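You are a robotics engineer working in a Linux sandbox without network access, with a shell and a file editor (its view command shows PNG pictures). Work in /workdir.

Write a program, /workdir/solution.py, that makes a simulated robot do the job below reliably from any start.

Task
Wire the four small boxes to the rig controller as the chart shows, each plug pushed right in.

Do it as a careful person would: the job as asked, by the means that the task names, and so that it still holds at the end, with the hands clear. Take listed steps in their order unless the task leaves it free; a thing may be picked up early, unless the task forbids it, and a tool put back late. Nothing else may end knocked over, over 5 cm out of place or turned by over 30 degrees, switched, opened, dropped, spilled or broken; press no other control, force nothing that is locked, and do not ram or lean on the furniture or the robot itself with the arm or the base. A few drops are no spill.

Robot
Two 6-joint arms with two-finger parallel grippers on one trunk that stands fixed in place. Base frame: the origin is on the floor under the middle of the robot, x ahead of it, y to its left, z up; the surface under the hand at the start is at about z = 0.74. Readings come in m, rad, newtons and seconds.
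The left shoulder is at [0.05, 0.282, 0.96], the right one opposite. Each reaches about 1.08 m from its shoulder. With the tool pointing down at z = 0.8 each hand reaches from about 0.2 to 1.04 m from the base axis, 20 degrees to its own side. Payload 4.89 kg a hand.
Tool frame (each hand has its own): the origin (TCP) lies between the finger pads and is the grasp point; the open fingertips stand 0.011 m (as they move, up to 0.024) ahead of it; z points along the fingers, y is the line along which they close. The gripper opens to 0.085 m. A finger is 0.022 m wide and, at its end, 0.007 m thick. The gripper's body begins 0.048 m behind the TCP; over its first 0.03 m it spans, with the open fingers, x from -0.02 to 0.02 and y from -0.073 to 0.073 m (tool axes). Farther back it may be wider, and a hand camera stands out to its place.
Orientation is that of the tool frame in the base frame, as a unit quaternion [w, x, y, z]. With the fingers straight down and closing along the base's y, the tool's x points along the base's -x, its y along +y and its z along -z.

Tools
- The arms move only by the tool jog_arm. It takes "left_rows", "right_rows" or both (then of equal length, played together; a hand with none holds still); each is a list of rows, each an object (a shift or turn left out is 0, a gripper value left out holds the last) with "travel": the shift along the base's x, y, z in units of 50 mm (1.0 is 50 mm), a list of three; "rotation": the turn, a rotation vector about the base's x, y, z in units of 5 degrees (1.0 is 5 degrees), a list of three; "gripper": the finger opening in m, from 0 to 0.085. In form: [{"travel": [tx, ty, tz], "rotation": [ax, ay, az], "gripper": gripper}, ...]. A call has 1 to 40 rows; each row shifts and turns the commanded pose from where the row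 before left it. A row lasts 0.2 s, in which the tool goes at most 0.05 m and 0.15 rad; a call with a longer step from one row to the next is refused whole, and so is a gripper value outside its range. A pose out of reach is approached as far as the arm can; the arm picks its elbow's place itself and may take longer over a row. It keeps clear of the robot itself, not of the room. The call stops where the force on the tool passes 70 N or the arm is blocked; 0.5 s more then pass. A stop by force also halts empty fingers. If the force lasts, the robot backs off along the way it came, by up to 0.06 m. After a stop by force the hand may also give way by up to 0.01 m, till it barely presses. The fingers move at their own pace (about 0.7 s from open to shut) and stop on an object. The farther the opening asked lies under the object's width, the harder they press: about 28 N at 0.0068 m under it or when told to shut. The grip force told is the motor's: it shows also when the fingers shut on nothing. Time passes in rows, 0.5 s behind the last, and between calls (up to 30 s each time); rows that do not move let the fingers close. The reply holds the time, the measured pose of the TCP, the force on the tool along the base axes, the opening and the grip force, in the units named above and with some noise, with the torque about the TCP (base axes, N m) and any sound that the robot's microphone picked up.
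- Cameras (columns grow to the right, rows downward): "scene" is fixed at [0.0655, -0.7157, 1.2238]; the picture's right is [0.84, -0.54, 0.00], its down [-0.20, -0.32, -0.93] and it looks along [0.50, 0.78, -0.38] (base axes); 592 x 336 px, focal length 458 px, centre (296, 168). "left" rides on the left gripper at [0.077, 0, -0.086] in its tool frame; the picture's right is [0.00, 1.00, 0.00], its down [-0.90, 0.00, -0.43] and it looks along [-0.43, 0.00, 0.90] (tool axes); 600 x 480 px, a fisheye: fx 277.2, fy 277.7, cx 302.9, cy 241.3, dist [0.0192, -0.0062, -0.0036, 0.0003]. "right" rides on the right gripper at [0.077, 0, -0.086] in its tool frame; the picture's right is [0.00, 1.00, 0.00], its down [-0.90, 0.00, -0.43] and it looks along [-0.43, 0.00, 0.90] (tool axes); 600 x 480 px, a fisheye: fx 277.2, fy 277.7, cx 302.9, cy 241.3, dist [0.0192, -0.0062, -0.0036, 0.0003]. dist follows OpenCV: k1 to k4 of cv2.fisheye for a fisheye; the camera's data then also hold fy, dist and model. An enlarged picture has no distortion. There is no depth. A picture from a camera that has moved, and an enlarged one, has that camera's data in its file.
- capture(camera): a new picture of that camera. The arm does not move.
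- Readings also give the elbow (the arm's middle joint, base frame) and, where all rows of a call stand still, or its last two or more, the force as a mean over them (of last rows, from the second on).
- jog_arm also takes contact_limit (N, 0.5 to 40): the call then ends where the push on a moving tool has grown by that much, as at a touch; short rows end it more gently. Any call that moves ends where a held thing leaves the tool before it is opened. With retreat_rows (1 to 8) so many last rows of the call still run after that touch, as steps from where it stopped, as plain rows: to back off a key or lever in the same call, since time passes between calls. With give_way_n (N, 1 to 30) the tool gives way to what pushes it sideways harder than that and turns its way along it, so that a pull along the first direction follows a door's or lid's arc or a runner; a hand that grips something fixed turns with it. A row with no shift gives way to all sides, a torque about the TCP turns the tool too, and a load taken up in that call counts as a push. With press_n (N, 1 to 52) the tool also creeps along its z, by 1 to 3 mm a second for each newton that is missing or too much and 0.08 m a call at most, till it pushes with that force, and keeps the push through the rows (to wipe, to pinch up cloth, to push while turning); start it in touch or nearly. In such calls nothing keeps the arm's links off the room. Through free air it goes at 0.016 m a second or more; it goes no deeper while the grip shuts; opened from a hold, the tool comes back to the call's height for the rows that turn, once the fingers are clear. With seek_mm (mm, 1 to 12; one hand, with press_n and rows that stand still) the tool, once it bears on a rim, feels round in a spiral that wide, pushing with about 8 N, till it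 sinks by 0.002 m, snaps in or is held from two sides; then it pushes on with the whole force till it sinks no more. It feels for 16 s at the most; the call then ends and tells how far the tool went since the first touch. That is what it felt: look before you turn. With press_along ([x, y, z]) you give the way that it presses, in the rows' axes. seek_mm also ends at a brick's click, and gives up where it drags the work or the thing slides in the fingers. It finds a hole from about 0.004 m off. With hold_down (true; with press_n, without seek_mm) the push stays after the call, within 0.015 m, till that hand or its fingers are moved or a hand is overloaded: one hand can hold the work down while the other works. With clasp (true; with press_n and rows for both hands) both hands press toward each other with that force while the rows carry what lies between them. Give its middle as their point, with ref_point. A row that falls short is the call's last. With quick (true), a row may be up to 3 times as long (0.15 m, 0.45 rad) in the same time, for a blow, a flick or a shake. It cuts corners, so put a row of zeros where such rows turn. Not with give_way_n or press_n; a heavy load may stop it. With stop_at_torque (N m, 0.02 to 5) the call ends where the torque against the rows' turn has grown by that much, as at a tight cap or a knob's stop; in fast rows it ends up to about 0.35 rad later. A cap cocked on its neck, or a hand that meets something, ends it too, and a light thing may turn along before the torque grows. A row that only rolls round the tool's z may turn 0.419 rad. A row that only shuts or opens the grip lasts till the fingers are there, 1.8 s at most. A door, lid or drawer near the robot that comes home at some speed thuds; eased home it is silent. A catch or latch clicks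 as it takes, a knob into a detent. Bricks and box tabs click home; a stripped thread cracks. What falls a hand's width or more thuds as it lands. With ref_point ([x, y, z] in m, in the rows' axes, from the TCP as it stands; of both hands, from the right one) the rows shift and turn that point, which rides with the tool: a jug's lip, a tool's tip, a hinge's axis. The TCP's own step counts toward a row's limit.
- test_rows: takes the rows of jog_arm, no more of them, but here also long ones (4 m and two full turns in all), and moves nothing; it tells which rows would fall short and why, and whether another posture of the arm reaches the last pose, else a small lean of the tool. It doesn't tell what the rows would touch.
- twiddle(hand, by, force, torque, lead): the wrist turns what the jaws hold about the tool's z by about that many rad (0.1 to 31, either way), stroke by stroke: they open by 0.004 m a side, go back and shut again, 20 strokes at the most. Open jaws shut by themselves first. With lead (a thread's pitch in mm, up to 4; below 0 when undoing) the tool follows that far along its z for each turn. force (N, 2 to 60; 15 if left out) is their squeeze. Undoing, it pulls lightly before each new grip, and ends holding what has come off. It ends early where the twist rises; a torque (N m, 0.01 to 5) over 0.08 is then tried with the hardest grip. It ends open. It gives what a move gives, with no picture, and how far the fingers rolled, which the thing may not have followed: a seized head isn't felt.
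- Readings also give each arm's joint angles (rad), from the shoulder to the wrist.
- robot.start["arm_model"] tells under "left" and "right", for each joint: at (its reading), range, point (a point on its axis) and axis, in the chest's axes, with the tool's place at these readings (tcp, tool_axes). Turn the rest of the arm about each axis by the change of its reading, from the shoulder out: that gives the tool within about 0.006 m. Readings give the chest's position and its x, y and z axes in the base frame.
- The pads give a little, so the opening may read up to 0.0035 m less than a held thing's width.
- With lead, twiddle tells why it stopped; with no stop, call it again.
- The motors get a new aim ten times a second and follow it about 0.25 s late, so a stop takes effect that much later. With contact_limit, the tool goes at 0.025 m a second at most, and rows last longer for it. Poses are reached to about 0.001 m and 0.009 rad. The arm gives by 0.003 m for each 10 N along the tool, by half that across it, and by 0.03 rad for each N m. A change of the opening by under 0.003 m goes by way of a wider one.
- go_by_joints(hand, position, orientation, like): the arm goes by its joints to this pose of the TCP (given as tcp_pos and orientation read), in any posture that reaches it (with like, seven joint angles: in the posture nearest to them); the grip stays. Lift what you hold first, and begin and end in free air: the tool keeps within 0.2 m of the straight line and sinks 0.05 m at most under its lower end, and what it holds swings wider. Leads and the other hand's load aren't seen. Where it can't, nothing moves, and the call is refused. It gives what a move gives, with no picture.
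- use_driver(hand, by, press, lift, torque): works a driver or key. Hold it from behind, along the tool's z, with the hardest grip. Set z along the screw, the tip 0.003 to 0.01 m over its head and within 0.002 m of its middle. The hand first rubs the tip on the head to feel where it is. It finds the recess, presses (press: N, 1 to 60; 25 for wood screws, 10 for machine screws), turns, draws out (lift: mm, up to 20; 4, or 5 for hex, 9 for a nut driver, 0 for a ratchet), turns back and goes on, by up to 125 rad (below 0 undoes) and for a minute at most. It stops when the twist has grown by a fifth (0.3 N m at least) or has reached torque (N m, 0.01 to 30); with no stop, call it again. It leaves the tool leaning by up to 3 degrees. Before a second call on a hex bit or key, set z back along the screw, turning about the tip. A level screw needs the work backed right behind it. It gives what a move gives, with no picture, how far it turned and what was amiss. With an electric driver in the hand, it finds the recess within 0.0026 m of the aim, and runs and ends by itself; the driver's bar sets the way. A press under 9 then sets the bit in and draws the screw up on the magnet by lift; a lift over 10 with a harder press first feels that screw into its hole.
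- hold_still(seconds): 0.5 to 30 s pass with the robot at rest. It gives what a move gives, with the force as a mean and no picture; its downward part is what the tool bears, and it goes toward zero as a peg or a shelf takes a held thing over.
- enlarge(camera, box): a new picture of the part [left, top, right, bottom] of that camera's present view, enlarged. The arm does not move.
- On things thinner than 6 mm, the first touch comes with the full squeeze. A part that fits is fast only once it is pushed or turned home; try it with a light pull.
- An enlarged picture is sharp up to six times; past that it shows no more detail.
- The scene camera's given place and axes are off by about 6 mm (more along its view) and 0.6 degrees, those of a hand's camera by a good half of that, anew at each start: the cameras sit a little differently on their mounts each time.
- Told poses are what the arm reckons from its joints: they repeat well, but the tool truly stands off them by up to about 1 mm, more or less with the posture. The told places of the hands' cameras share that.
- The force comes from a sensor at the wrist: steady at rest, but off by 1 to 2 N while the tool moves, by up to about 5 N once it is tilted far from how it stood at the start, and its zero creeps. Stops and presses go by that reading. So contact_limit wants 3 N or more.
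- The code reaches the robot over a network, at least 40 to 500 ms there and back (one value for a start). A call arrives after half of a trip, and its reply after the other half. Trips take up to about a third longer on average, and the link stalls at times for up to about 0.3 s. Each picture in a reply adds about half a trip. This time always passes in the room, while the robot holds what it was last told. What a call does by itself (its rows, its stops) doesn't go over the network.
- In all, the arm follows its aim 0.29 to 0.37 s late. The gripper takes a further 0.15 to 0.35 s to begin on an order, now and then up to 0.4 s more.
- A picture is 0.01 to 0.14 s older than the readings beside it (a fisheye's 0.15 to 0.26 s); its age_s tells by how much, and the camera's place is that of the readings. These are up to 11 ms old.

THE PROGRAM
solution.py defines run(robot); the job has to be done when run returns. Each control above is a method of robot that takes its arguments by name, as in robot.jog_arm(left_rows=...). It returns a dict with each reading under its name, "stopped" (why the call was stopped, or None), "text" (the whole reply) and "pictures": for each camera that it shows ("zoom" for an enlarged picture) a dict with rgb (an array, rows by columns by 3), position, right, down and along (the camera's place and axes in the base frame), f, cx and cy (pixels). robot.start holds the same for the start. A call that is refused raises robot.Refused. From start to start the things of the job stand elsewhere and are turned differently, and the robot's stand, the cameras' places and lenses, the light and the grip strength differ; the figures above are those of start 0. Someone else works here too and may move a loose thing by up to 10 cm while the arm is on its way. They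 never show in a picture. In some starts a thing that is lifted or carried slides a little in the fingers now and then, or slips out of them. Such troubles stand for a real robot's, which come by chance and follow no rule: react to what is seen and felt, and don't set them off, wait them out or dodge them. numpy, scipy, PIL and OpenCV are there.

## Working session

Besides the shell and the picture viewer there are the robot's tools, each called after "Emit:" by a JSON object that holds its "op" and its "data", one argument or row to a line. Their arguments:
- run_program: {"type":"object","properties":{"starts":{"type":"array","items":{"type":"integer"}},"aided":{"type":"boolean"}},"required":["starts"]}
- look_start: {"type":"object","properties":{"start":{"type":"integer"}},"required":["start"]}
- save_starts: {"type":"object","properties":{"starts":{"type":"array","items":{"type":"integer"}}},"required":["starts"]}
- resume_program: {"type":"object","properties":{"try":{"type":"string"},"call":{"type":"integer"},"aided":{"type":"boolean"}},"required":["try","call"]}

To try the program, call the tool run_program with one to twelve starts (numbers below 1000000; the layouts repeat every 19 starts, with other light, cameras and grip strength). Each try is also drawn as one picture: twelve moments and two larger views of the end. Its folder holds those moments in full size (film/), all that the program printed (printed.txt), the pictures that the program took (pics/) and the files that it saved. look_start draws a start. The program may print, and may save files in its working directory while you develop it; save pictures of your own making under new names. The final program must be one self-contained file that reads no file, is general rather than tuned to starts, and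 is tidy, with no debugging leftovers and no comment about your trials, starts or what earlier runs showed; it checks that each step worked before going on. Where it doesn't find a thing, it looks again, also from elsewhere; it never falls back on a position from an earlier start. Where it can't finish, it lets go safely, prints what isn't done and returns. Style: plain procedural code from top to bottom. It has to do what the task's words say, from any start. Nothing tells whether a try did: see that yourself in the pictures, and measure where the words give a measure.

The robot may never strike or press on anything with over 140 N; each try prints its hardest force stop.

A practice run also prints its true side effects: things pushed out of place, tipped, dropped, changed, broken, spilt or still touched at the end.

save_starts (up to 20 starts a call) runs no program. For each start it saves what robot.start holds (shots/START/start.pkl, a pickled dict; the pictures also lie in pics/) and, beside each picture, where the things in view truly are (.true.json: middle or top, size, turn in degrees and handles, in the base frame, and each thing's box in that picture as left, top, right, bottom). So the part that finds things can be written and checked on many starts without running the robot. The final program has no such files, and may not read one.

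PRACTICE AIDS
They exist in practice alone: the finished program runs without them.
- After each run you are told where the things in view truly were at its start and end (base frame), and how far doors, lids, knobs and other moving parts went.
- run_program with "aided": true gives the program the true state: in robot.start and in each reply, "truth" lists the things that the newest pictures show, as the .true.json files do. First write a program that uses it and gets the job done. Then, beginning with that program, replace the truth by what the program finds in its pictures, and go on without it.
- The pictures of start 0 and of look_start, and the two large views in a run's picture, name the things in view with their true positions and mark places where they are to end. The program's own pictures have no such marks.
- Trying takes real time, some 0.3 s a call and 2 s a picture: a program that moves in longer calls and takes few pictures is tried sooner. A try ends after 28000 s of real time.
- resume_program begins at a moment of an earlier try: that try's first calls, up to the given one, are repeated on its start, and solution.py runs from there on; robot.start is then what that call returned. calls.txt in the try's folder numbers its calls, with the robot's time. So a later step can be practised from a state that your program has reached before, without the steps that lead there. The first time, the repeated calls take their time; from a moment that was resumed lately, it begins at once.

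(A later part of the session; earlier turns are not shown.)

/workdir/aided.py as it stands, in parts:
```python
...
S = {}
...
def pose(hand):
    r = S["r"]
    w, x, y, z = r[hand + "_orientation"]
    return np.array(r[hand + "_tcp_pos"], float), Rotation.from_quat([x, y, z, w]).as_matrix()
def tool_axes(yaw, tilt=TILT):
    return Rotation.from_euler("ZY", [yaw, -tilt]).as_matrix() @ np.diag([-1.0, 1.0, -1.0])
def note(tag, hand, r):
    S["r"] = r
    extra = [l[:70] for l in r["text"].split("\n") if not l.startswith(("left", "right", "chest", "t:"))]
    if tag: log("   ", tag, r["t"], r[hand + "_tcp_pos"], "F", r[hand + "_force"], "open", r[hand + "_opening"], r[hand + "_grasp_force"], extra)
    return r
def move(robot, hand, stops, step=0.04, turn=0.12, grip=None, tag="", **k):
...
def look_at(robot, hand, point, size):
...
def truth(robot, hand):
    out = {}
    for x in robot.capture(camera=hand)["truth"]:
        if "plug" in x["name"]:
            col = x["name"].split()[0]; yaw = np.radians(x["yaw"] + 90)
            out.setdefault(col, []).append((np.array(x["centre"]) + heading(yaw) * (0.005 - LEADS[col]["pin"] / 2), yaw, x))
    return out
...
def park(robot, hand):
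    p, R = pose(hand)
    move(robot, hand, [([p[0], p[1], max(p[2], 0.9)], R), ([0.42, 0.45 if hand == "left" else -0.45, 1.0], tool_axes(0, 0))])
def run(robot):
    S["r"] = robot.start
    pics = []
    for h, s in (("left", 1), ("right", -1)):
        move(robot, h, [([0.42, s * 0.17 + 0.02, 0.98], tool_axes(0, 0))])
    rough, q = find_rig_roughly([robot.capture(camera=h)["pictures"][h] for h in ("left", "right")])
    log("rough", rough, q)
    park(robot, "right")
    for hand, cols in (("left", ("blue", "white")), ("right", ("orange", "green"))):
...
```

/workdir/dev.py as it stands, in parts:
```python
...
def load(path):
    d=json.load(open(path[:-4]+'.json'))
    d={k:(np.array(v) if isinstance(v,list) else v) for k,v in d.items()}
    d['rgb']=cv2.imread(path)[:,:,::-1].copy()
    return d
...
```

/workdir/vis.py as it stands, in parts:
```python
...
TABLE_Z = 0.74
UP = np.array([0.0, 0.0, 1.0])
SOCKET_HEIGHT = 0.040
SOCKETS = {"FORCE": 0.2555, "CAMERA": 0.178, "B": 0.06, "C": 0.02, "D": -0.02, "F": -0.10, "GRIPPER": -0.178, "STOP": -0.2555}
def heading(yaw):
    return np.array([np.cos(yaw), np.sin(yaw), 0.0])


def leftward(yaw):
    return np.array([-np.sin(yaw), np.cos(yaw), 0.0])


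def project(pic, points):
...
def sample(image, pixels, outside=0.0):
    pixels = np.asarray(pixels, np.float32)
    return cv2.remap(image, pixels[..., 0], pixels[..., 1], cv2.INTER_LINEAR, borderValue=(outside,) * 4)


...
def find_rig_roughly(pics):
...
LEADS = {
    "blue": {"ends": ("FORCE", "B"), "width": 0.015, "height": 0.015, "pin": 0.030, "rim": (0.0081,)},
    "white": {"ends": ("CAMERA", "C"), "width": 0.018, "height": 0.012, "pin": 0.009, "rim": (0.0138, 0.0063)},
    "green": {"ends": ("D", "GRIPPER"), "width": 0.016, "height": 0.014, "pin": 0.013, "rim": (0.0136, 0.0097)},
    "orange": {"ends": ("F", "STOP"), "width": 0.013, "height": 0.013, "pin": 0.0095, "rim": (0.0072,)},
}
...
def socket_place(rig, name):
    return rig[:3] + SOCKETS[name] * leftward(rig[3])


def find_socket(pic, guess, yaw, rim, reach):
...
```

View /workdir/v/a.png

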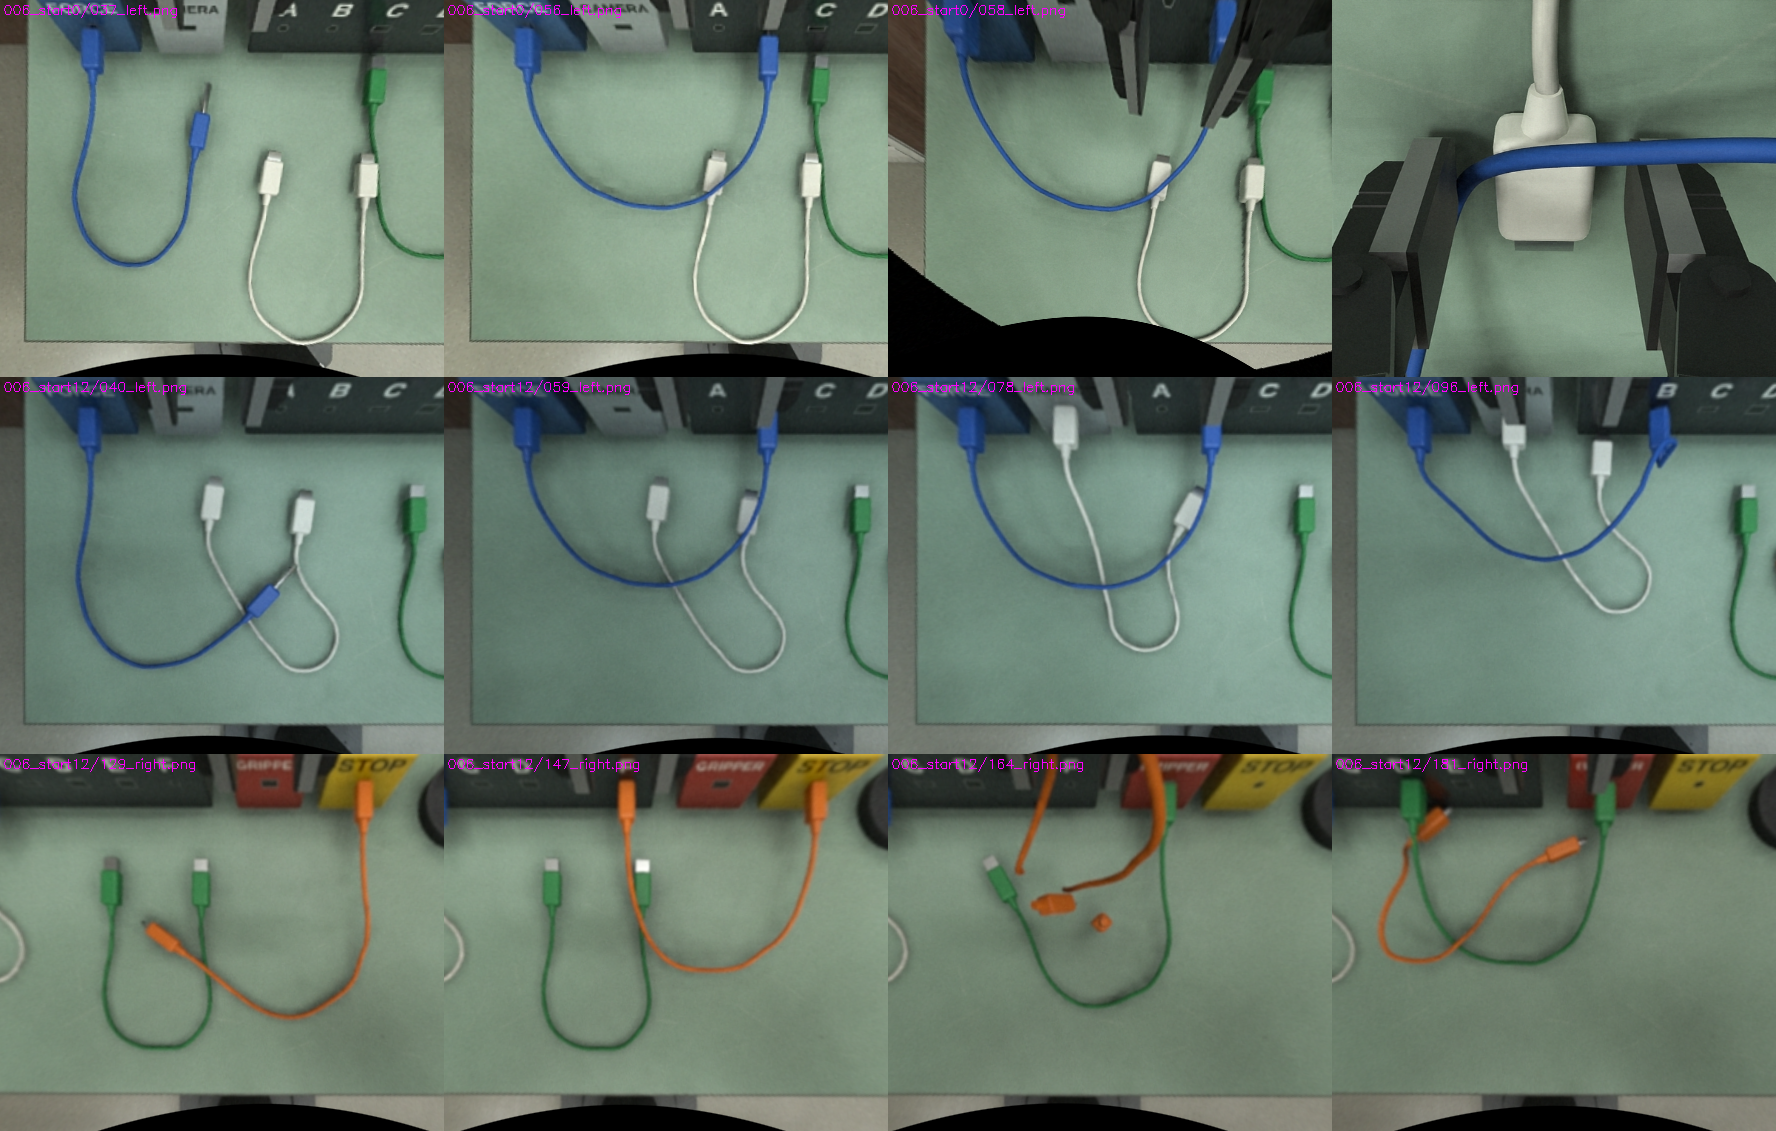

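```bash
cd /workdir
python3 - <<'EOF'
s=open('aided.py').read()
open('exp_head.py','w').write(s[:s.index('def run(robot):')])
EOF
cat vis.py exp_head.py > solution.py; cat >> solution.py <<'EOF'
import pickle
def run(robot):
    S["r"] = robot.start
    D = {"start": robot.start, "cal": {}, "fingers": {}}
    for h, s in (("left", 1), ("right", -1)):
        move(robot, h, [([0.42, s * 0.17 + 0.02, 0.98], tool_axes(0, 0))])
    rough, q = find_rig_roughly([robot.capture(camera=h)["pictures"][h] for h in ("left", "right")])
    D["rough"] = rough
    rig = np.array([rough[0], rough[1], TABLE_Z + SOCKET_HEIGHT, rough[2]])
    park(robot, "right")
    for hand, side in (("left", 1), ("right", -1)):
        views = []
        for u, yaw, tilt, back in ((0.25, -30, 25, 0.04), (0.16, 0, 0, 0.06), (0.14, 0, 38, 0.04), (0.10, 30, 15, 0.04), (0.07, 0, 15, 0.03)):
            move(robot, hand, [(rig[:3] + side * u * leftward(rig[3]) - back * heading(rig[3]) + 0.09 * UP, tool_axes(side * np.radians(yaw), np.radians(tilt)))])
            note("", hand, robot.hold_still(seconds=0.5))
            for n in (("FORCE", "CAMERA", "B") if side > 0 else ("STOP", "GRIPPER", "F")):
                if abs(SOCKETS[n] - side * u) < 0.14:
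                    views.append((n, pose(hand), look_at(robot, hand, socket_place(rig, n), 100)))
        D["cal"][hand] = views
        move(robot, hand, [(rig[:3] + [-0.2, side * 0.1, 0.13], tool_axes(0, 0))], grip=0.03)
        note("", hand, robot.hold_still(seconds=0.5))
        D["fingers"][hand] = (S["r"][hand + "_opening"], pose(hand), robot.enlarge(camera=hand, box=[220, 230, 380, 390])["pictures"]["zoom"])
        move(robot, hand, [(rig[:3] + [-0.06, 0, 0.375], tool_axes(0, 0))])
        note("", hand, robot.hold_still(seconds=0.5))
        D[hand + "_top"] = (pose(hand), [look_at(robot, hand, rig[:3] + [-0.15, y, -0.04], 200) for y in (0.17, -0.17)])
        D["truth"] = robot.capture(camera=hand)["truth"]
        if side > 0: park(robot, hand)
    pickle.dump(D, open("data.pkl", "wb"))
EOF
```

```text
(no output)
```

Emit:
{"op": "run_program", "data": {
  "starts": [10,19,20,23,24,28,31,33,34,35,37,11],
  "aided": true
}}

```text
start 10: the program ran to its end; ended at 54 s after 66 calls; force stops 0; side effects: none; picture: runs/007_start10/film.png
truly, at the start (base frame, m): blue lead middle [0.379, 0.3, 0.743]; blue plug middle [0.476, 0.362, 0.747], turned -77.0 degrees; blue plug middle [0.494, 0.28, 0.747], turned -81.0 degrees; white lead middle [0.399, 0.196, 0.743]; white plug middle [0.505, 0.184, 0.746], turned -120.0 degrees; white plug middle [0.462, 0.112, 0.746], turned -120.0 degrees; green lead middle [0.39, -0.02, 0.743]; green plug middle [0.497, -0.037, 0.747], turned -76.0 degrees; green plug middle [0.477, 0.044, 0.747], turned -76.0 degrees; orange lead middle [0.438, -0.215, 0.743]; orange plug middle [0.544, -0.21, 0.746], turned -64.0 degrees; orange plug middle [0.508, -0.135, 0.746], turned -64.0 degrees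; wiring chart middle [0.848, 0.094, 0.873], turned -100.0 degrees; diffuser ring middle [0.498, -0.35, 0.746], turned -90.0 degrees; green light board middle [0.392, -0.352, 0.76], turned -90.0 degrees; sensor barrel middle [0.498, -0.43, 0.761], turned -90.0 degrees
truly, at the end (base frame, m): blue lead middle [0.379, 0.3, 0.743]; blue plug middle [0.476, 0.362, 0.747], turned -77.0 degrees; blue plug middle [0.494, 0.28, 0.747], turned -81.0 degrees; white lead middle [0.399, 0.196, 0.743]; white plug middle [0.505, 0.184, 0.746], turned -120.0 degrees; white plug middle [0.462, 0.112, 0.746], turned -120.0 degrees; green lead middle [0.39, -0.02, 0.743]; green plug middle [0.497, -0.037, 0.747], turned -76.0 degrees; green plug middle [0.477, 0.044, 0.747], turned -76.0 degrees; orange lead middle [0.438, -0.215, 0.743]; orange plug middle [0.544, -0.21, 0.746], turned -64.0 degrees; orange plug middle [0.508, -0.135, 0.746], turned -64.0 degrees

start 19: the program ran to its end; ended at 63 s after 66 calls; force stops 0; side effects: none; picture: runs/007_start19/film.png
truly, at the start (base frame, m): blue lead middle [0.334, 0.149, 0.743]; blue plug middle [0.393, 0.248, 0.747], turned -52.0 degrees; blue plug middle [0.445, 0.182, 0.747], turned -52.0 degrees; white lead middle [0.305, 0.072, 0.744]; white plug middle [0.404, 0.114, 0.746], turned -89.0 degrees; white plug middle [0.403, 0.03, 0.746], turned -92.0 degrees; green lead middle [0.388, -0.026, 0.743]; green plug middle [0.484, -0.061, 0.747], turned -94.0 degrees; green plug middle [0.49, 0.023, 0.747], turned -94.0 degrees; orange lead middle [0.369, -0.135, 0.743]; orange plug middle [0.427, -0.224, 0.746], turned -123.0 degrees; orange plug middle [0.473, -0.154, 0.746], turned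 -123.0 degrees; wiring chart middle [0.782, 0.079, 0.873], turned -96.0 degrees; diffuser ring middle [0.448, -0.4, 0.746], turned -90.0 degrees; green light board middle [0.342, -0.402, 0.76], turned -90.0 degrees; sensor barrel middle [0.448, -0.48, 0.761], turned -90.0 degrees
truly, at the end (base frame, m): blue lead middle [0.334, 0.149, 0.743]; blue plug middle [0.393, 0.248, 0.747], turned -52.0 degrees; blue plug middle [0.445, 0.182, 0.747], turned -52.0 degrees; white lead middle [0.305, 0.072, 0.744]; white plug middle [0.404, 0.114, 0.746], turned -89.0 degrees; white plug middle [0.403, 0.03, 0.746], turned -92.0 degrees; green lead middle [0.388, -0.026, 0.743]; green plug middle [0.484, -0.061, 0.747], turned -94.0 degrees; green plug middle [0.49, 0.023, 0.747], turned -94.0 degrees; orange lead middle [0.369, -0.135, 0.743]; orange plug middle [0.427, -0.224, 0.746], turned -123.0 degrees; orange plug middle [0.473, -0.154, 0.746], turned -123.0 degrees

start 20: the program ran to its end; ended at 73 s after 66 calls; force stops 0; side effects: none; picture: runs/007_start20/film.png
truly, at the start (base frame, m): blue lead middle [0.339, 0.259, 0.743]; blue plug middle [0.454, 0.245, 0.747], turned -118.0 degrees; blue plug middle [0.415, 0.171, 0.747], turned -118.0 degrees; white lead middle [0.387, 0.142, 0.743]; white plug middle [0.491, 0.121, 0.746], turned -125.0 degrees; white plug middle [0.444, 0.052, 0.746], turned -125.0 degrees; green lead middle [0.422, -0.091, 0.744]; green plug middle [0.528, -0.084, 0.747], turned -62.0 degrees; green plug middle [0.492, -0.007, 0.747], turned -63.0 degrees; orange lead middle [0.37, -0.179, 0.743]; orange plug middle [0.461, -0.233, 0.746], turned -97.0 degrees; orange plug middle [0.472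, -0.148, 0.747], turned -99.0 degrees; diffuser ring middle [0.498, -0.4, 0.746], turned -90.0 degrees; wiring chart middle [0.835, -0.031, 0.873], turned -82.0 degrees; sensor barrel middle [0.498, -0.48, 0.761], turned -90.0 degrees; green light board middle [0.392, -0.402, 0.76], turned -90.0 degrees
truly, at the end (base frame, m): blue lead middle [0.339, 0.259, 0.743]; blue plug middle [0.454, 0.245, 0.747], turned -118.0 degrees; blue plug middle [0.415, 0.171, 0.747], turned -118.0 degrees; white lead middle [0.387, 0.142, 0.743]; white plug middle [0.491, 0.121, 0.746], turned -125.0 degrees; white plug middle [0.444, 0.052, 0.746], turned -125.0 degrees; green lead middle [0.422, -0.091, 0.744]; green plug middle [0.528, -0.084, 0.747], turned -62.0 degrees; green plug middle [0.492, -0.007, 0.747], turned -63.0 degrees; orange lead middle [0.37, -0.179, 0.743]; orange plug middle [0.461, -0.233, 0.746], turned -97.0 degrees; orange plug middle [0.472, -0.148, 0.747], turned -99.0 degrees

start 23: the program ran to its end; ended at 85 s after 66 calls; force stops 0; side effects: none; picture: runs/007_start23/film.png
truly, at the start (base frame, m): blue lead middle [0.271, 0.312, 0.743]; blue plug middle [0.386, 0.302, 0.747], turned -116.0 degrees; blue plug middle [0.349, 0.227, 0.747], turned -116.0 degrees; white lead middle [0.347, 0.072, 0.743]; white plug middle [0.412, 0.156, 0.746], turned -61.0 degrees; white plug middle [0.452, 0.082, 0.746], turned -61.0 degrees; green lead middle [0.377, -0.038, 0.743]; green plug middle [0.483, -0.058, 0.747], turned -78.0 degrees; green plug middle [0.465, 0.024, 0.747], turned -78.0 degrees; orange lead middle [0.378, -0.191, 0.743]; orange plug middle [0.479, -0.225, 0.746], turned -85.0 degrees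; orange plug middle [0.472, -0.141, 0.746], turned -85.0 degrees; wiring chart middle [0.777, 0.025, 0.873], turned -99.0 degrees; diffuser ring middle [0.448, -0.35, 0.746], turned -90.0 degrees; green light board middle [0.342, -0.352, 0.76], turned -90.0 degrees
truly, at the end (base frame, m): blue lead middle [0.271, 0.312, 0.743]; blue plug middle [0.386, 0.302, 0.747], turned -116.0 degrees; blue plug middle [0.349, 0.227, 0.747], turned -116.0 degrees; white lead middle [0.347, 0.072, 0.743]; white plug middle [0.412, 0.156, 0.746], turned -61.0 degrees; white plug middle [0.452, 0.082, 0.746], turned -61.0 degrees; green lead middle [0.377, -0.038, 0.743]; green plug middle [0.483, -0.058, 0.747], turned -78.0 degrees; green plug middle [0.465, 0.024, 0.747], turned -78.0 degrees; orange lead middle [0.378, -0.191, 0.743]; orange plug middle [0.479, -0.225, 0.746], turned -85.0 degrees; orange plug middle [0.472, -0.141, 0.746], turned -85.0 degrees

start 24: the program ran to its end; ended at 70 s after 66 calls; force stops 0; side effects: none; picture: runs/007_start24/film.png
truly, at the start (base frame, m): blue lead middle [0.287, 0.239, 0.743]; blue plug middle [0.353, 0.335, 0.747], turned -56.0 degrees; blue plug middle [0.4, 0.265, 0.747], turned -56.0 degrees; white lead middle [0.31, 0.032, 0.743]; white plug middle [0.404, 0.081, 0.746], turned -86.0 degrees; white plug middle [0.41, -0.003, 0.746], turned -86.0 degrees; green lead middle [0.282, -0.006, 0.744]; green plug middle [0.383, -0.048, 0.747], turned -88.0 degrees; green plug middle [0.379, 0.037, 0.747], turned -90.0 degrees; orange lead middle [0.261, -0.155, 0.743]; orange plug middle [0.366, -0.178, 0.746], turned -79.0 degrees; orange plug middle [0.35, -0.096, 0.746], turned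 -79.0 degrees; wiring chart middle [0.723, 0.074, 0.873], turned -85.0 degrees; diffuser ring middle [0.398, -0.35, 0.746], turned -90.0 degrees
truly, at the end (base frame, m): blue lead middle [0.287, 0.239, 0.743]; blue plug middle [0.353, 0.335, 0.747], turned -56.0 degrees; blue plug middle [0.4, 0.265, 0.747], turned -56.0 degrees; white lead middle [0.31, 0.032, 0.743]; white plug middle [0.404, 0.081, 0.746], turned -86.0 degrees; white plug middle [0.41, -0.003, 0.746], turned -86.0 degrees; green lead middle [0.282, -0.006, 0.744]; green plug middle [0.383, -0.048, 0.747], turned -88.0 degrees; green plug middle [0.379, 0.037, 0.747], turned -90.0 degrees; orange lead middle [0.261, -0.155, 0.743]; orange plug middle [0.366, -0.178, 0.746], turned -79.0 degrees; orange plug middle [0.35, -0.096, 0.746], turned -79.0 degrees; wiring chart middle [0.723, 0.074, 0.873], turned -85.0 degrees

start 28: the program ran to its end; ended at 56 s after 66 calls; force stops 0; side effects: none; picture: runs/007_start28/film.png
truly, at the start (base frame, m): blue lead middle [0.423, 0.249, 0.744]; blue plug middle [0.489, 0.345, 0.747], turned -55.0 degrees; blue plug middle [0.535, 0.273, 0.747], turned -56.0 degrees; white lead middle [0.475, 0.2, 0.743]; white plug middle [0.58, 0.214, 0.746], turned -106.0 degrees; white plug middle [0.557, 0.134, 0.746], turned -106.0 degrees; green lead middle [0.411, 0.067, 0.743]; green plug middle [0.478, -0.017, 0.747], turned -118.0 degrees; green plug middle [0.518, 0.057, 0.747], turned -118.0 degrees; orange lead middle [0.43, -0.097, 0.743]; orange plug middle [0.498, -0.179, 0.746], turned -117.0 degrees; orange plug middle [0.536, -0.104, 0.746], turned -117.0 degrees; wiring chart middle [0.865, 0.169, 0.873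], turned -92.0 degrees; diffuser ring middle [0.548, -0.35, 0.746], turned -90.0 degrees; green light board middle [0.442, -0.352, 0.76], turned -90.0 degrees; blue light board middle [0.442, -0.4, 0.76], turned -90.0 degrees
truly, at the end (base frame, m): blue lead middle [0.423, 0.249, 0.744]; blue plug middle [0.489, 0.345, 0.747], turned -55.0 degrees; blue plug middle [0.535, 0.273, 0.747], turned -56.0 degrees; white lead middle [0.475, 0.2, 0.743]; white plug middle [0.58, 0.214, 0.746], turned -106.0 degrees; white plug middle [0.557, 0.134, 0.746], turned -106.0 degrees; green lead middle [0.411, 0.067, 0.743]; green plug middle [0.478, -0.017, 0.747], turned -118.0 degrees; green plug middle [0.518, 0.057, 0.747], turned -118.0 degrees; orange lead middle [0.43, -0.097, 0.743]; orange plug middle [0.498, -0.179, 0.746], turned -117.0 degrees; orange plug middle [0.536, -0.104, 0.746], turned -117.0 degrees

start 31: the program ran to its end; ended at 70 s after 66 calls; force stops 0; side effects: none; picture: runs/007_start31/film.png
truly, at the start (base frame, m): blue lead middle [0.297, 0.234, 0.742]; blue plug middle [0.399, 0.289, 0.747], turned -83.0 degrees; blue plug middle [0.41, 0.205, 0.748], turned -83.0 degrees; white lead middle [0.409, 0.208, 0.743]; white plug middle [0.506, 0.27, 0.746], turned -99.0 degrees; white plug middle [0.494, 0.187, 0.746], turned -99.0 degrees; green lead middle [0.397, 0.043, 0.743]; green plug middle [0.496, 0.0, 0.747], turned -90.0 degrees; green plug middle [0.496, 0.084, 0.747], turned -91.0 degrees; orange lead middle [0.359, -0.026, 0.744]; orange plug middle [0.465, -0.039, 0.746], turned -73.0 degrees; orange plug middle [0.441, 0.042, 0.747], turned -74.0 degrees; diffuser ring middle [0.498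, -0.3, 0.746], turned -90.0 degrees; green light board middle [0.392, -0.302, 0.76], turned -90.0 degrees; sensor barrel middle [0.498, -0.38, 0.761], turned -90.0 degrees; blue light board middle [0.392, -0.35, 0.76], turned -90.0 degrees
truly, at the end (base frame, m): blue lead middle [0.297, 0.234, 0.742]; blue plug middle [0.399, 0.289, 0.747], turned -83.0 degrees; blue plug middle [0.41, 0.205, 0.748], turned -83.0 degrees; white lead middle [0.409, 0.208, 0.743]; white plug middle [0.506, 0.27, 0.746], turned -99.0 degrees; white plug middle [0.494, 0.187, 0.746], turned -99.0 degrees; green lead middle [0.397, 0.043, 0.743]; green plug middle [0.496, 0.0, 0.747], turned -90.0 degrees; green plug middle [0.496, 0.084, 0.747], turned -91.0 degrees; orange lead middle [0.359, -0.026, 0.744]; orange plug middle [0.465, -0.039, 0.746], turned -73.0 degrees; orange plug middle [0.441, 0.042, 0.747], turned -74.0 degrees; wiring chart middle [0.809, 0.174, 0.873], turned -89.0 degrees

start 33: the program ran to its end; ended at 77 s after 66 calls; force stops 0; side effects: none; picture: runs/007_start33/film.png
truly, at the start (base frame, m): blue lead middle [0.369, 0.192, 0.743]; blue plug middle [0.48, 0.225, 0.747], turned -94.0 degrees; blue plug middle [0.474, 0.142, 0.747], turned -94.0 degrees; white lead middle [0.421, -0.01, 0.743]; white plug middle [0.503, 0.057, 0.746], turned -73.0 degrees; white plug middle [0.527, -0.023, 0.746], turned -75.0 degrees; green lead middle [0.438, -0.121, 0.744]; green plug middle [0.541, -0.151, 0.747], turned -83.0 degrees; green plug middle [0.533, -0.067, 0.747], turned -85.0 degrees; orange lead middle [0.46, -0.166, 0.743]; orange plug middle [0.564, -0.189, 0.746], turned -78.0 degrees; orange plug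 middle [0.549, -0.106, 0.746], turned -79.0 degrees; diffuser ring middle [0.548, -0.45, 0.746], turned -90.0 degrees; sensor barrel middle [0.548, -0.53, 0.761], turned -90.0 degrees; green light board middle [0.443, -0.452, 0.76], turned -90.0 degrees; blue light board middle [0.443, -0.5, 0.76], turned -90.0 degrees
truly, at the end (base frame, m): blue lead middle [0.369, 0.192, 0.743]; blue plug middle [0.48, 0.225, 0.747], turned -94.0 degrees; blue plug middle [0.474, 0.142, 0.747], turned -94.0 degrees; white lead middle [0.421, -0.01, 0.743]; white plug middle [0.503, 0.057, 0.746], turned -73.0 degrees; white plug middle [0.527, -0.023, 0.746], turned -75.0 degrees; green lead middle [0.438, -0.121, 0.744]; green plug middle [0.541, -0.151, 0.747], turned -83.0 degrees; green plug middle [0.533, -0.067, 0.747], turned -85.0 degrees; orange lead middle [0.46, -0.166, 0.743]; orange plug middle [0.564, -0.189, 0.746], turned -78.0 degrees; orange plug middle [0.549, -0.106, 0.746], turned -79.0 degrees

start 34: the program ran to its end; ended at 90 s after 66 calls; force stops 0; side effects: none; picture: runs/007_start34/film.png
truly, at the start (base frame, m): blue lead middle [0.304, 0.14, 0.744]; blue plug middle [0.412, 0.179, 0.747], turned -93.0 degrees; blue plug middle [0.412, 0.094, 0.747], turned -91.0 degrees; white lead middle [0.36, 0.198, 0.743]; white plug middle [0.465, 0.216, 0.746], turned -104.0 degrees; white plug middle [0.445, 0.134, 0.746], turned -103.0 degrees; green lead middle [0.363, -0.036, 0.743]; green plug middle [0.455, -0.092, 0.747], turned -98.0 degrees; green plug middle [0.468, -0.009, 0.747], turned -99.0 degrees; orange lead middle [0.262, -0.088, 0.743]; orange plug middle [0.347, -0.153, 0.746], turned -104.0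 degrees; orange plug middle [0.367, -0.071, 0.747], turned -105.0 degrees; wiring chart middle [0.764, 0.004, 0.873], turned -96.0 degrees; diffuser ring middle [0.448, -0.4, 0.746], turned -90.0 degrees
truly, at the end (base frame, m): blue lead middle [0.304, 0.14, 0.744]; blue plug middle [0.412, 0.179, 0.747], turned -93.0 degrees; blue plug middle [0.412, 0.094, 0.747], turned -91.0 degrees; white lead middle [0.36, 0.198, 0.743]; white plug middle [0.465, 0.216, 0.746], turned -104.0 degrees; white plug middle [0.445, 0.134, 0.746], turned -103.0 degrees; green lead middle [0.363, -0.036, 0.743]; green plug middle [0.455, -0.092, 0.747], turned -98.0 degrees; green plug middle [0.468, -0.009, 0.747], turned -99.0 degrees; orange lead middle [0.262, -0.088, 0.743]; orange plug middle [0.347, -0.153, 0.746], turned -104.0 degrees; orange plug middle [0.367, -0.071, 0.747], turned -105.0 degrees; wiring chart middle [0.764, 0.004, 0.873], turned -96.0 degrees

start 35: the program ran to its end; ended at 56 s after 66 calls; force stops 0; side effects: none; picture: runs/007_start35/film.png
truly, at the start (base frame, m): blue lead middle [0.237, 0.165, 0.741]; blue plug middle [0.34, 0.217, 0.747], turned -84.0 degrees; blue plug middle [0.349, 0.133, 0.748], turned -84.0 degrees; white lead middle [0.352, 0.147, 0.743]; white plug middle [0.454, 0.202, 0.746], turned -101.0 degrees; white plug middle [0.438, 0.12, 0.746], turned -101.0 degrees; green lead middle [0.377, -0.099, 0.743]; green plug middle [0.48, -0.129, 0.747], turned -83.0 degrees; green plug middle [0.47, -0.045, 0.747], turned -83.0 degrees; orange lead middle [0.253, -0.079, 0.742]; orange plug middle [0.359, -0.094, 0.747], turned -75.0 degrees; orange plug middle [0.337, -0.013, 0.746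], turned -75.0 degrees; wiring chart middle [0.8, 0.019, 0.873], turned -86.0 degrees; diffuser ring middle [0.448, -0.35, 0.746], turned -90.0 degrees
truly, at the end (base frame, m): blue lead middle [0.237, 0.165, 0.741]; blue plug middle [0.34, 0.217, 0.747], turned -84.0 degrees; blue plug middle [0.349, 0.133, 0.748], turned -84.0 degrees; white lead middle [0.352, 0.147, 0.743]; white plug middle [0.454, 0.202, 0.746], turned -101.0 degrees; white plug middle [0.438, 0.12, 0.746], turned -101.0 degrees; green lead middle [0.377, -0.099, 0.743]; green plug middle [0.48, -0.129, 0.747], turned -83.0 degrees; green plug middle [0.47, -0.045, 0.747], turned -83.0 degrees; orange lead middle [0.253, -0.079, 0.742]; orange plug middle [0.359, -0.094, 0.747], turned -75.0 degrees; orange plug middle [0.337, -0.013, 0.746], turned -75.0 degrees

start 37: the program ran to its end; ended at 74 s after 66 calls; force stops 0; side effects: none; picture: runs/007_start37/film.png
truly, at the start (base frame, m): blue lead middle [0.416, 0.256, 0.743]; blue plug middle [0.525, 0.295, 0.747], turned -92.0 degrees; blue plug middle [0.522, 0.211, 0.747], turned -92.0 degrees; white lead middle [0.36, 0.105, 0.743]; white plug middle [0.459, 0.144, 0.746], turned -92.0 degrees; white plug middle [0.456, 0.06, 0.746], turned -92.0 degrees; green lead middle [0.442, 0.04, 0.745]; green plug middle [0.501, 0.011, 0.747], turned -120.0 degrees; green plug middle [0.542, 0.084, 0.747], turned -120.0 degrees; orange lead middle [0.382, -0.215, 0.743]; orange plug middle [0.467, -0.279, 0.746], turned -104.0 degrees; orange plug middle [0.487, -0.198, 0.746], turned -104.0 degrees; wiring chart middle [0.861, -0.088, 0.873], turned -90.0 degrees; diffuser ring middle [0.498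, -0.4, 0.746], turned -90.0 degrees; sensor barrel middle [0.498, -0.48, 0.761], turned -90.0 degrees; green light board middle [0.392, -0.402, 0.76], turned -90.0 degrees
truly, at the end (base frame, m): blue lead middle [0.416, 0.256, 0.743]; blue plug middle [0.525, 0.295, 0.747], turned -92.0 degrees; blue plug middle [0.522, 0.211, 0.747], turned -92.0 degrees; white lead middle [0.36, 0.105, 0.743]; white plug middle [0.459, 0.144, 0.746], turned -92.0 degrees; white plug middle [0.456, 0.06, 0.746], turned -92.0 degrees; green lead middle [0.442, 0.04, 0.745]; green plug middle [0.501, 0.011, 0.747], turned -120.0 degrees; green plug middle [0.542, 0.084, 0.747], turned -120.0 degrees; orange lead middle [0.382, -0.215, 0.743]; orange plug middle [0.467, -0.279, 0.746], turned -104.0 degrees; orange plug middle [0.487, -0.198, 0.746], turned -104.0 degrees

start 11: the program ran to its end; ended at 58 s after 66 calls; force stops 0; side effects: none; picture: runs/007_start11/film.png
truly, at the start (base frame, m): blue lead middle [0.356, 0.15, 0.743]; blue plug middle [0.472, 0.157, 0.747], turned -108.0 degrees; blue plug middle [0.446, 0.077, 0.747], turned -108.0 degrees; white lead middle [0.308, 0.001, 0.743]; white plug middle [0.413, 0.015, 0.746], turned -105.0 degrees; white plug middle [0.391, -0.066, 0.746], turned -105.0 degrees; green lead middle [0.312, -0.136, 0.743]; green plug middle [0.396, -0.204, 0.747], turned -106.0 degrees; green plug middle [0.419, -0.123, 0.747], turned -106.0 degrees; orange lead middle [0.299, -0.363, 0.743]; orange plug middle [0.403, -0.338, 0.746], turned -53.0 degrees; orange plug middle [0.353, -0.271, 0.746], turned -53.0 degrees; sensor leaflet middle [0.667, -0.7, 0.873], turned -90.0 degrees;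 diffuser ring middle [0.448, -0.5, 0.746], turned -90.0 degrees; sensor barrel middle [0.448, -0.58, 0.761], turned -90.0 degrees; green light board middle [0.342, -0.502, 0.76], turned -90.0 degrees
truly, at the end (base frame, m): blue lead middle [0.356, 0.15, 0.743]; blue plug middle [0.472, 0.157, 0.747], turned -108.0 degrees; blue plug middle [0.446, 0.077, 0.747], turned -108.0 degrees; white lead middle [0.308, 0.001, 0.743]; white plug middle [0.413, 0.015, 0.746], turned -105.0 degrees; white plug middle [0.391, -0.066, 0.746], turned -105.0 degrees; green lead middle [0.312, -0.136, 0.743]; green plug middle [0.396, -0.204, 0.747], turned -106.0 degrees; green plug middle [0.419, -0.123, 0.747], turned -106.0 degrees; orange lead middle [0.299, -0.363, 0.743]; orange plug middle [0.403, -0.338, 0.746], turned -53.0 degrees; orange plug middle [0.353, -0.271, 0.746], turned -53.0 degrees
```

```bash
cd /workdir
cat > t_cal.py <<'EOF'
import pickle,glob
from vis import *
np.set_printoptions(precision=1,suppress=True,linewidth=200)
RIM={n:l['rim'] for l in LEADS.values() for n in l['ends']}
for f in sorted(glob.glob('runs/007_*/data.pkl')):
    D=pickle.load(open(f,'rb')); rough=D['rough']
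    true=np.array([0.4735+0.05*round((rough[0]-0.4735)/0.05),0.014+0.05*round((rough[1]-0.014)/0.05),0.78,0])
    out=f[5:16]
    for hand in ('left','right'):
        rig=np.array([rough[0],rough[1],0.78,rough[2]]); obs=[]; qs=[]
        for n,(p,R),pic in D['cal'][hand]:
            q,P=find_socket(pic,socket_place(rig,n),rig[3],RIM[n],0.014); qs.append(q)
            if q>0.7: obs.append((n,R,pic,project(pic,P)))
        def res(v,k=1):
            r=[]
            for n,R,pic,uv in obs:
                M=R@Rotation.from_rotvec(v[7:10]*k).as_matrix()@R.T
                c=dict(pic,position=pic['position']+R@v[4:7]*k,right=M@pic['right'],down=M@pic['down'],along=M@pic['along'])
                r.append((project(c,socket_place(v,n))-uv)/pic['f']/0.0012)
            return np.concatenate(r+[v[4:7]/0.003,v[7:10]/0.004])
        a=least_squares(res,np.r_[rig,np.zeros(6)],args=(0,),x_scale=1e-3); b=least_squares(res,np.r_[rig,np.zeros(6)],x_scale=1e-3)
        out+=f" | {min(qs):.2f} raw {(a.x[:4]-true)*1000} cal {(b.x[:4]-true)*1000} d {b.x[4:7]*1000} {np.sqrt(np.mean(b.fun**2)):.1f}"
    print(out)
EOF
python3 t_cal.py; python3 - <<'EOF'
import pickle,glob,cv2,numpy as np
ims=[]
for f in sorted(glob.glob('runs/007_*/data.pkl'))[:6]:
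    D=pickle.load(open(f,'rb'))
    for h in ('left','right'): ims.append(cv2.resize(D['fingers'][h][2]['rgb'][:,:,::-1],(300,300),interpolation=cv2.INTER_AREA))
cv2.imwrite('v/a.png',np.vstack([np.hstack(ims[k:k+6]) for k in (0,6)]))
EOF
```

```text
007_start10 | 0.32 raw [-6.4  5.2  1.3 -6. ] cal [-2.1  0.3  0.2 -2.2] d [-4.1 -3.1  4.8] 0.7 | 0.62 raw [-1.9  2.9 -0.  13.3] cal [-2.7  1.8  0.3  0.9] d [ 3.5  0.1 -4.8] 0.8
007_start11 | 0.42 raw [-1.1 -2.7  3.1  9.7] cal [-2.   1.9 -0.3 -2. ] d [-1.2  4.6  4.5] 0.8 | 0.47 raw [-1.5 -1.7  0.9 -3.5] cal [-0.8  0.   0.2 -0.2] d [-1.2  1.2  2.6] 0.6
007_start19 | 0.36 raw [-2.3  1.3 -0.4 -5.5] cal [-0.7  0.2 -0.4 -3.9] d [-1.4 -0.2  1.4] 0.6 | 0.50 raw [-2.3 -0.5 -3.8 10.1] cal [-1.7  0.  -0.1  1.3] d [ 0.2  0.7 -5.6] 0.8
007_start20 | 0.72 raw [ 2.9  4.2 -1.1 -4.4] cal [-0.9  1.   0.1  2. ] d [ 5.4 -3.3 -6.4] 0.8 | 0.86 raw [ 2.3 -0.2  2.   4.2] cal [ 0.7  1.3  0.  -0.1] d [ 3.8  1.5 -1.2] 0.6
007_start23 | 0.43 raw [-0.9  3.1 -3.6 -8.6] cal [-1.6  1.2 -0.5  0.2] d [ 1.6 -2.  -5.9] 0.8 | 0.35 raw [-6.5 -1.8 -3.7  5.3] cal [-2.3  2.   0.1  2.1] d [-5.9  2.4  0.8] 0.9
007_start24 | 0.44 raw [ 1.7 -1.1 -1.6  3.8] cal [-0.   1.2 -0.6  2.7] d [ 1.3  2.5 -2.6] 0.5 | 0.44 raw [-2.5  1.4  0.2 -2.5] cal [-1.7  1.4  0.3  0.6] d [-2.1 -0.1  1.7] 0.5
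007_start28 | 0.43 raw [ 0.3 -2.2 -0.1  8.2] cal [-1.4  1.3 -1.2 -0.3] d [-0.1  2.7  0.9] 0.7 | 0.48 raw [-1.   2.  -0.3 -2.7] cal [-1.5  0.5 -0.5 -0.3] d [-0.6 -0.8  0.1] 0.6
007_start31 | 0.54 raw [  0.8   0.4  -2.8 -10.3] cal [-2.2  1.  -1.  -1.9] d [ 4.2  1.4 -6.5] 0.9 | 0.46 raw [-0.3  3.9  1.6 -7.7] cal [-1.6  2.1  0.8  0.8] d [-0.8 -0.5  1.8] 0.7
007_start33 | 0.40 raw [-1.5  0.3  1.3  1.9] cal [-0.8  1.4  0.1 -0.2] d [-1.   1.3  2.4] 0.5 | 0.34 raw [-1.7 -3.4 -2.3  7.7] cal [ 0.3  0.6  0.1 -1.9] d [-1.3  3.8 -2.4] 0.6
007_start34 | 0.38 raw [-5.1  2.5 -0.6  0.1] cal [-1.7  1.3 -0.1 -3. ] d [-5.  -0.5  3.9] 0.6 | 0.45 raw [-2.1 -1.4 -3.6 13.1] cal [-0.8 -1.3  0.8  2.6] d [-0.6  0.  -5.6] 0.8
007_start35 | 0.40 raw [ 1.2 -1.  -2.   6.2] cal [-0.  -0.4 -0.3  2.6] d [ 0.2  0.3 -2.4] 0.5 | 0.47 raw [-2.7  1.1  1.4 -3.9] cal [-3.4  0.2 -0.3  5.7] d [-1.4 -0.9  3.2] 0.6
007_start37 | 0.46 raw [-2.4  0.7  4.4  5.8] cal [-1.8  0.6 -0.  -2.6] d [-2.3  0.6  7.5] 0.8 | 0.51 raw [ 1.9  2.  -0.  -0.2] cal [ 0.8  1.2  0.4 -2.8] d [ 2.2 -1.2 -2.7] 0.6
```

View /workdir/v/a.png

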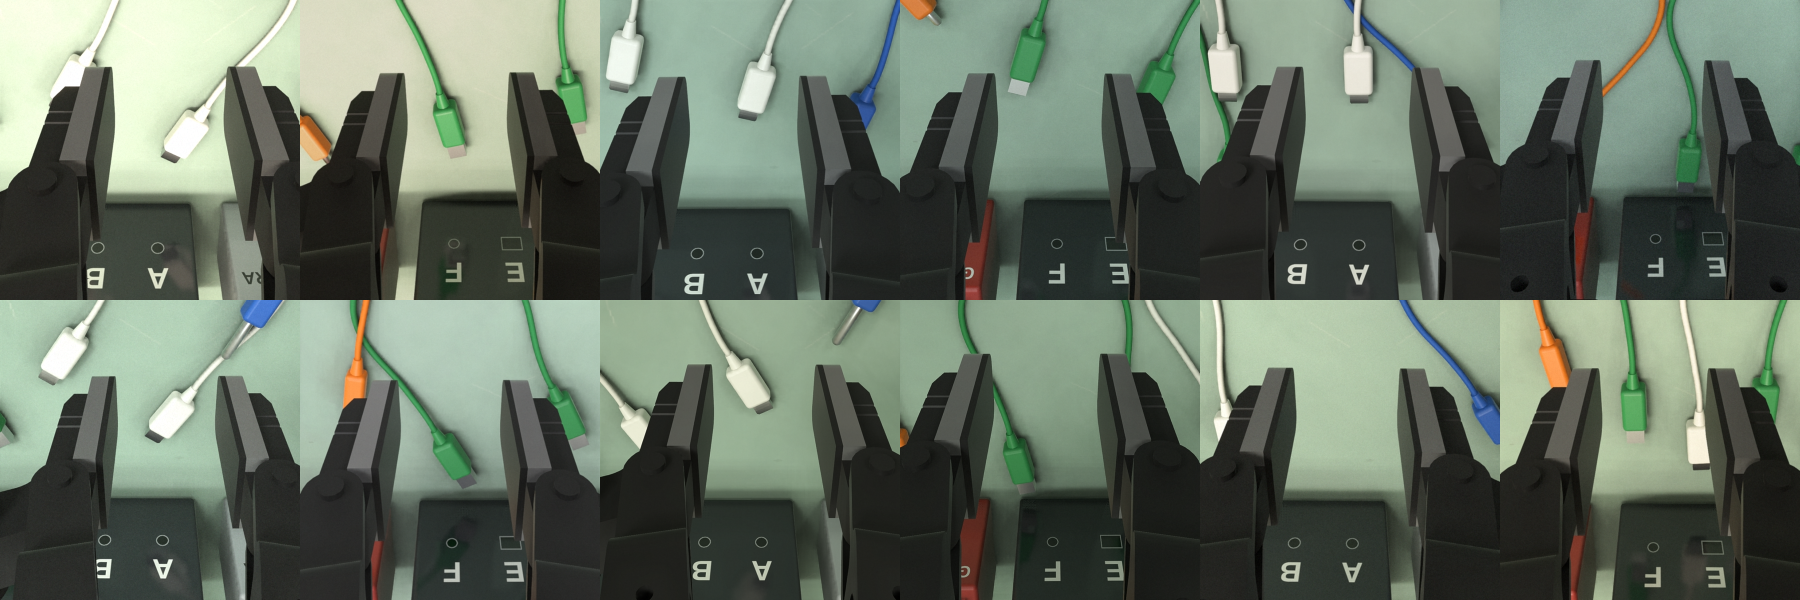

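```bash
cd /workdir; cat > t_cal2.py <<'EOF'
import pickle,glob
from vis import *
RIM={n:l['rim'] for l in LEADS.values() for n in l['ends']}
def corrected(pic,R,v):
    M=R@Rotation.from_rotvec(v[3:6]).as_matrix()@R.T
    return dict(pic,position=pic['position']+R@v[:3],right=M@pic['right'],down=M@pic['down'],along=M@pic['along'])
ALL={}
for f in sorted(glob.glob('runs/007_*/data.pkl')):
    D=pickle.load(open(f,'rb')); rough=D['rough']; E={'truth':D['truth']}
    for hand in ('left','right'):
        rig=np.array([rough[0],rough[1],0.78,rough[2]]); obs=[]; qs=[]
        for n,(p,R),pic in D['cal'][hand]:
            q,P=find_socket(pic,socket_place(rig,n),rig[3],RIM[n],0.014); qs.append(round(float(q),2))
            if q>0.7: obs.append((n,R,pic,project(pic,P)))
        def res(v):
            return np.concatenate([(project(corrected(pic,R,v[4:]),socket_place(v,n))-uv)/pic['f']/0.0012 for n,R,pic,uv in obs]+[v[4:7]/0.004,v[7:10]/0.004])
        b=least_squares(res,np.r_[rig,np.zeros(6)],x_scale=1e-3)
        w,(p,R),pic=D['fingers'][hand]
        (pt,Rt),tops=D[hand+'_top']
        E[hand]=dict(rig=b.x[:4],cal=b.x[4:],fingers=(w,p,R,corrected(pic,R,b.x[4:])),top=[corrected(t,Rt,b.x[4:]) for t in tops])
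        if f.endswith(('10/data.pkl','23/data.pkl')): print([(n,q) for (n,_,_),q in zip(D['cal'][hand],qs)], (b.x[7:]*1000).round(1))
    ALL[int(f.split('start')[1].split('/')[0])]=E
pickle.dump(ALL,open('all.pkl','wb'))
def top(E):
    rig=E['rig']
    yy,xx=np.meshgrid(np.arange(0.36,-0.36,-0.0008)[:900],np.arange(0.02,-0.34,-0.0008)[:450])
    P=np.stack([xx+rig[0],yy+rig[1],xx*0+0.744],-1)
    return np.where((yy>0)[...,None],sample(E['top'][0]['rgb'],project(E['top'][0],P)),sample(E['top'][1]['rgb'],project(E['top'][1],P)))
ims=[top(ALL[s][h]) for s,h in ((10,'left'),(11,'right'),(20,'right'),(34,'left'),(35,'left'),(37,'right'))]
cv2.imwrite('v/a.png',np.vstack([np.hstack(ims[k:k+2]) for k in (0,2,4)])[:,:,::-1])
EOF
python3 t_cal2.py
```

```text
[('FORCE', 0.89), ('CAMERA', 0.98), ('FORCE', 0.32), ('CAMERA', 0.96), ('B', 0.42), ('FORCE', 0.89), ('CAMERA', 0.93), ('B', 0.77), ('CAMERA', 0.92), ('B', 0.69), ('CAMERA', 0.93), ('B', 0.72)] [2.7 1.3 5. ]
[('STOP', 0.98), ('GRIPPER', 0.95), ('STOP', 0.62), ('GRIPPER', 0.94), ('F', 0.92), ('STOP', 0.81), ('GRIPPER', 0.92), ('F', 0.96), ('GRIPPER', 0.96), ('F', 0.96), ('GRIPPER', 0.96), ('F', 0.96)] [0.8 1.6 7. ]
[('FORCE', 0.87), ('CAMERA', 0.92), ('FORCE', 0.52), ('CAMERA', 0.95), ('B', 0.43), ('FORCE', 0.88), ('CAMERA', 0.93), ('B', 0.88), ('CAMERA', 0.95), ('B', 0.94), ('CAMERA', 0.93), ('B', 0.91)] [ 1.1  0.2 -1.9]
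[('STOP', 0.97), ('GRIPPER', 0.96), ('STOP', 0.35), ('GRIPPER', 0.86), ('F', 0.89), ('STOP', 0.93), ('GRIPPER', 0.84), ('F', 0.91), ('GRIPPER', 0.87), ('F', 0.86), ('GRIPPER', 0.88), ('F', 0.84)] [-4.3 -0.9 -2.3]
```

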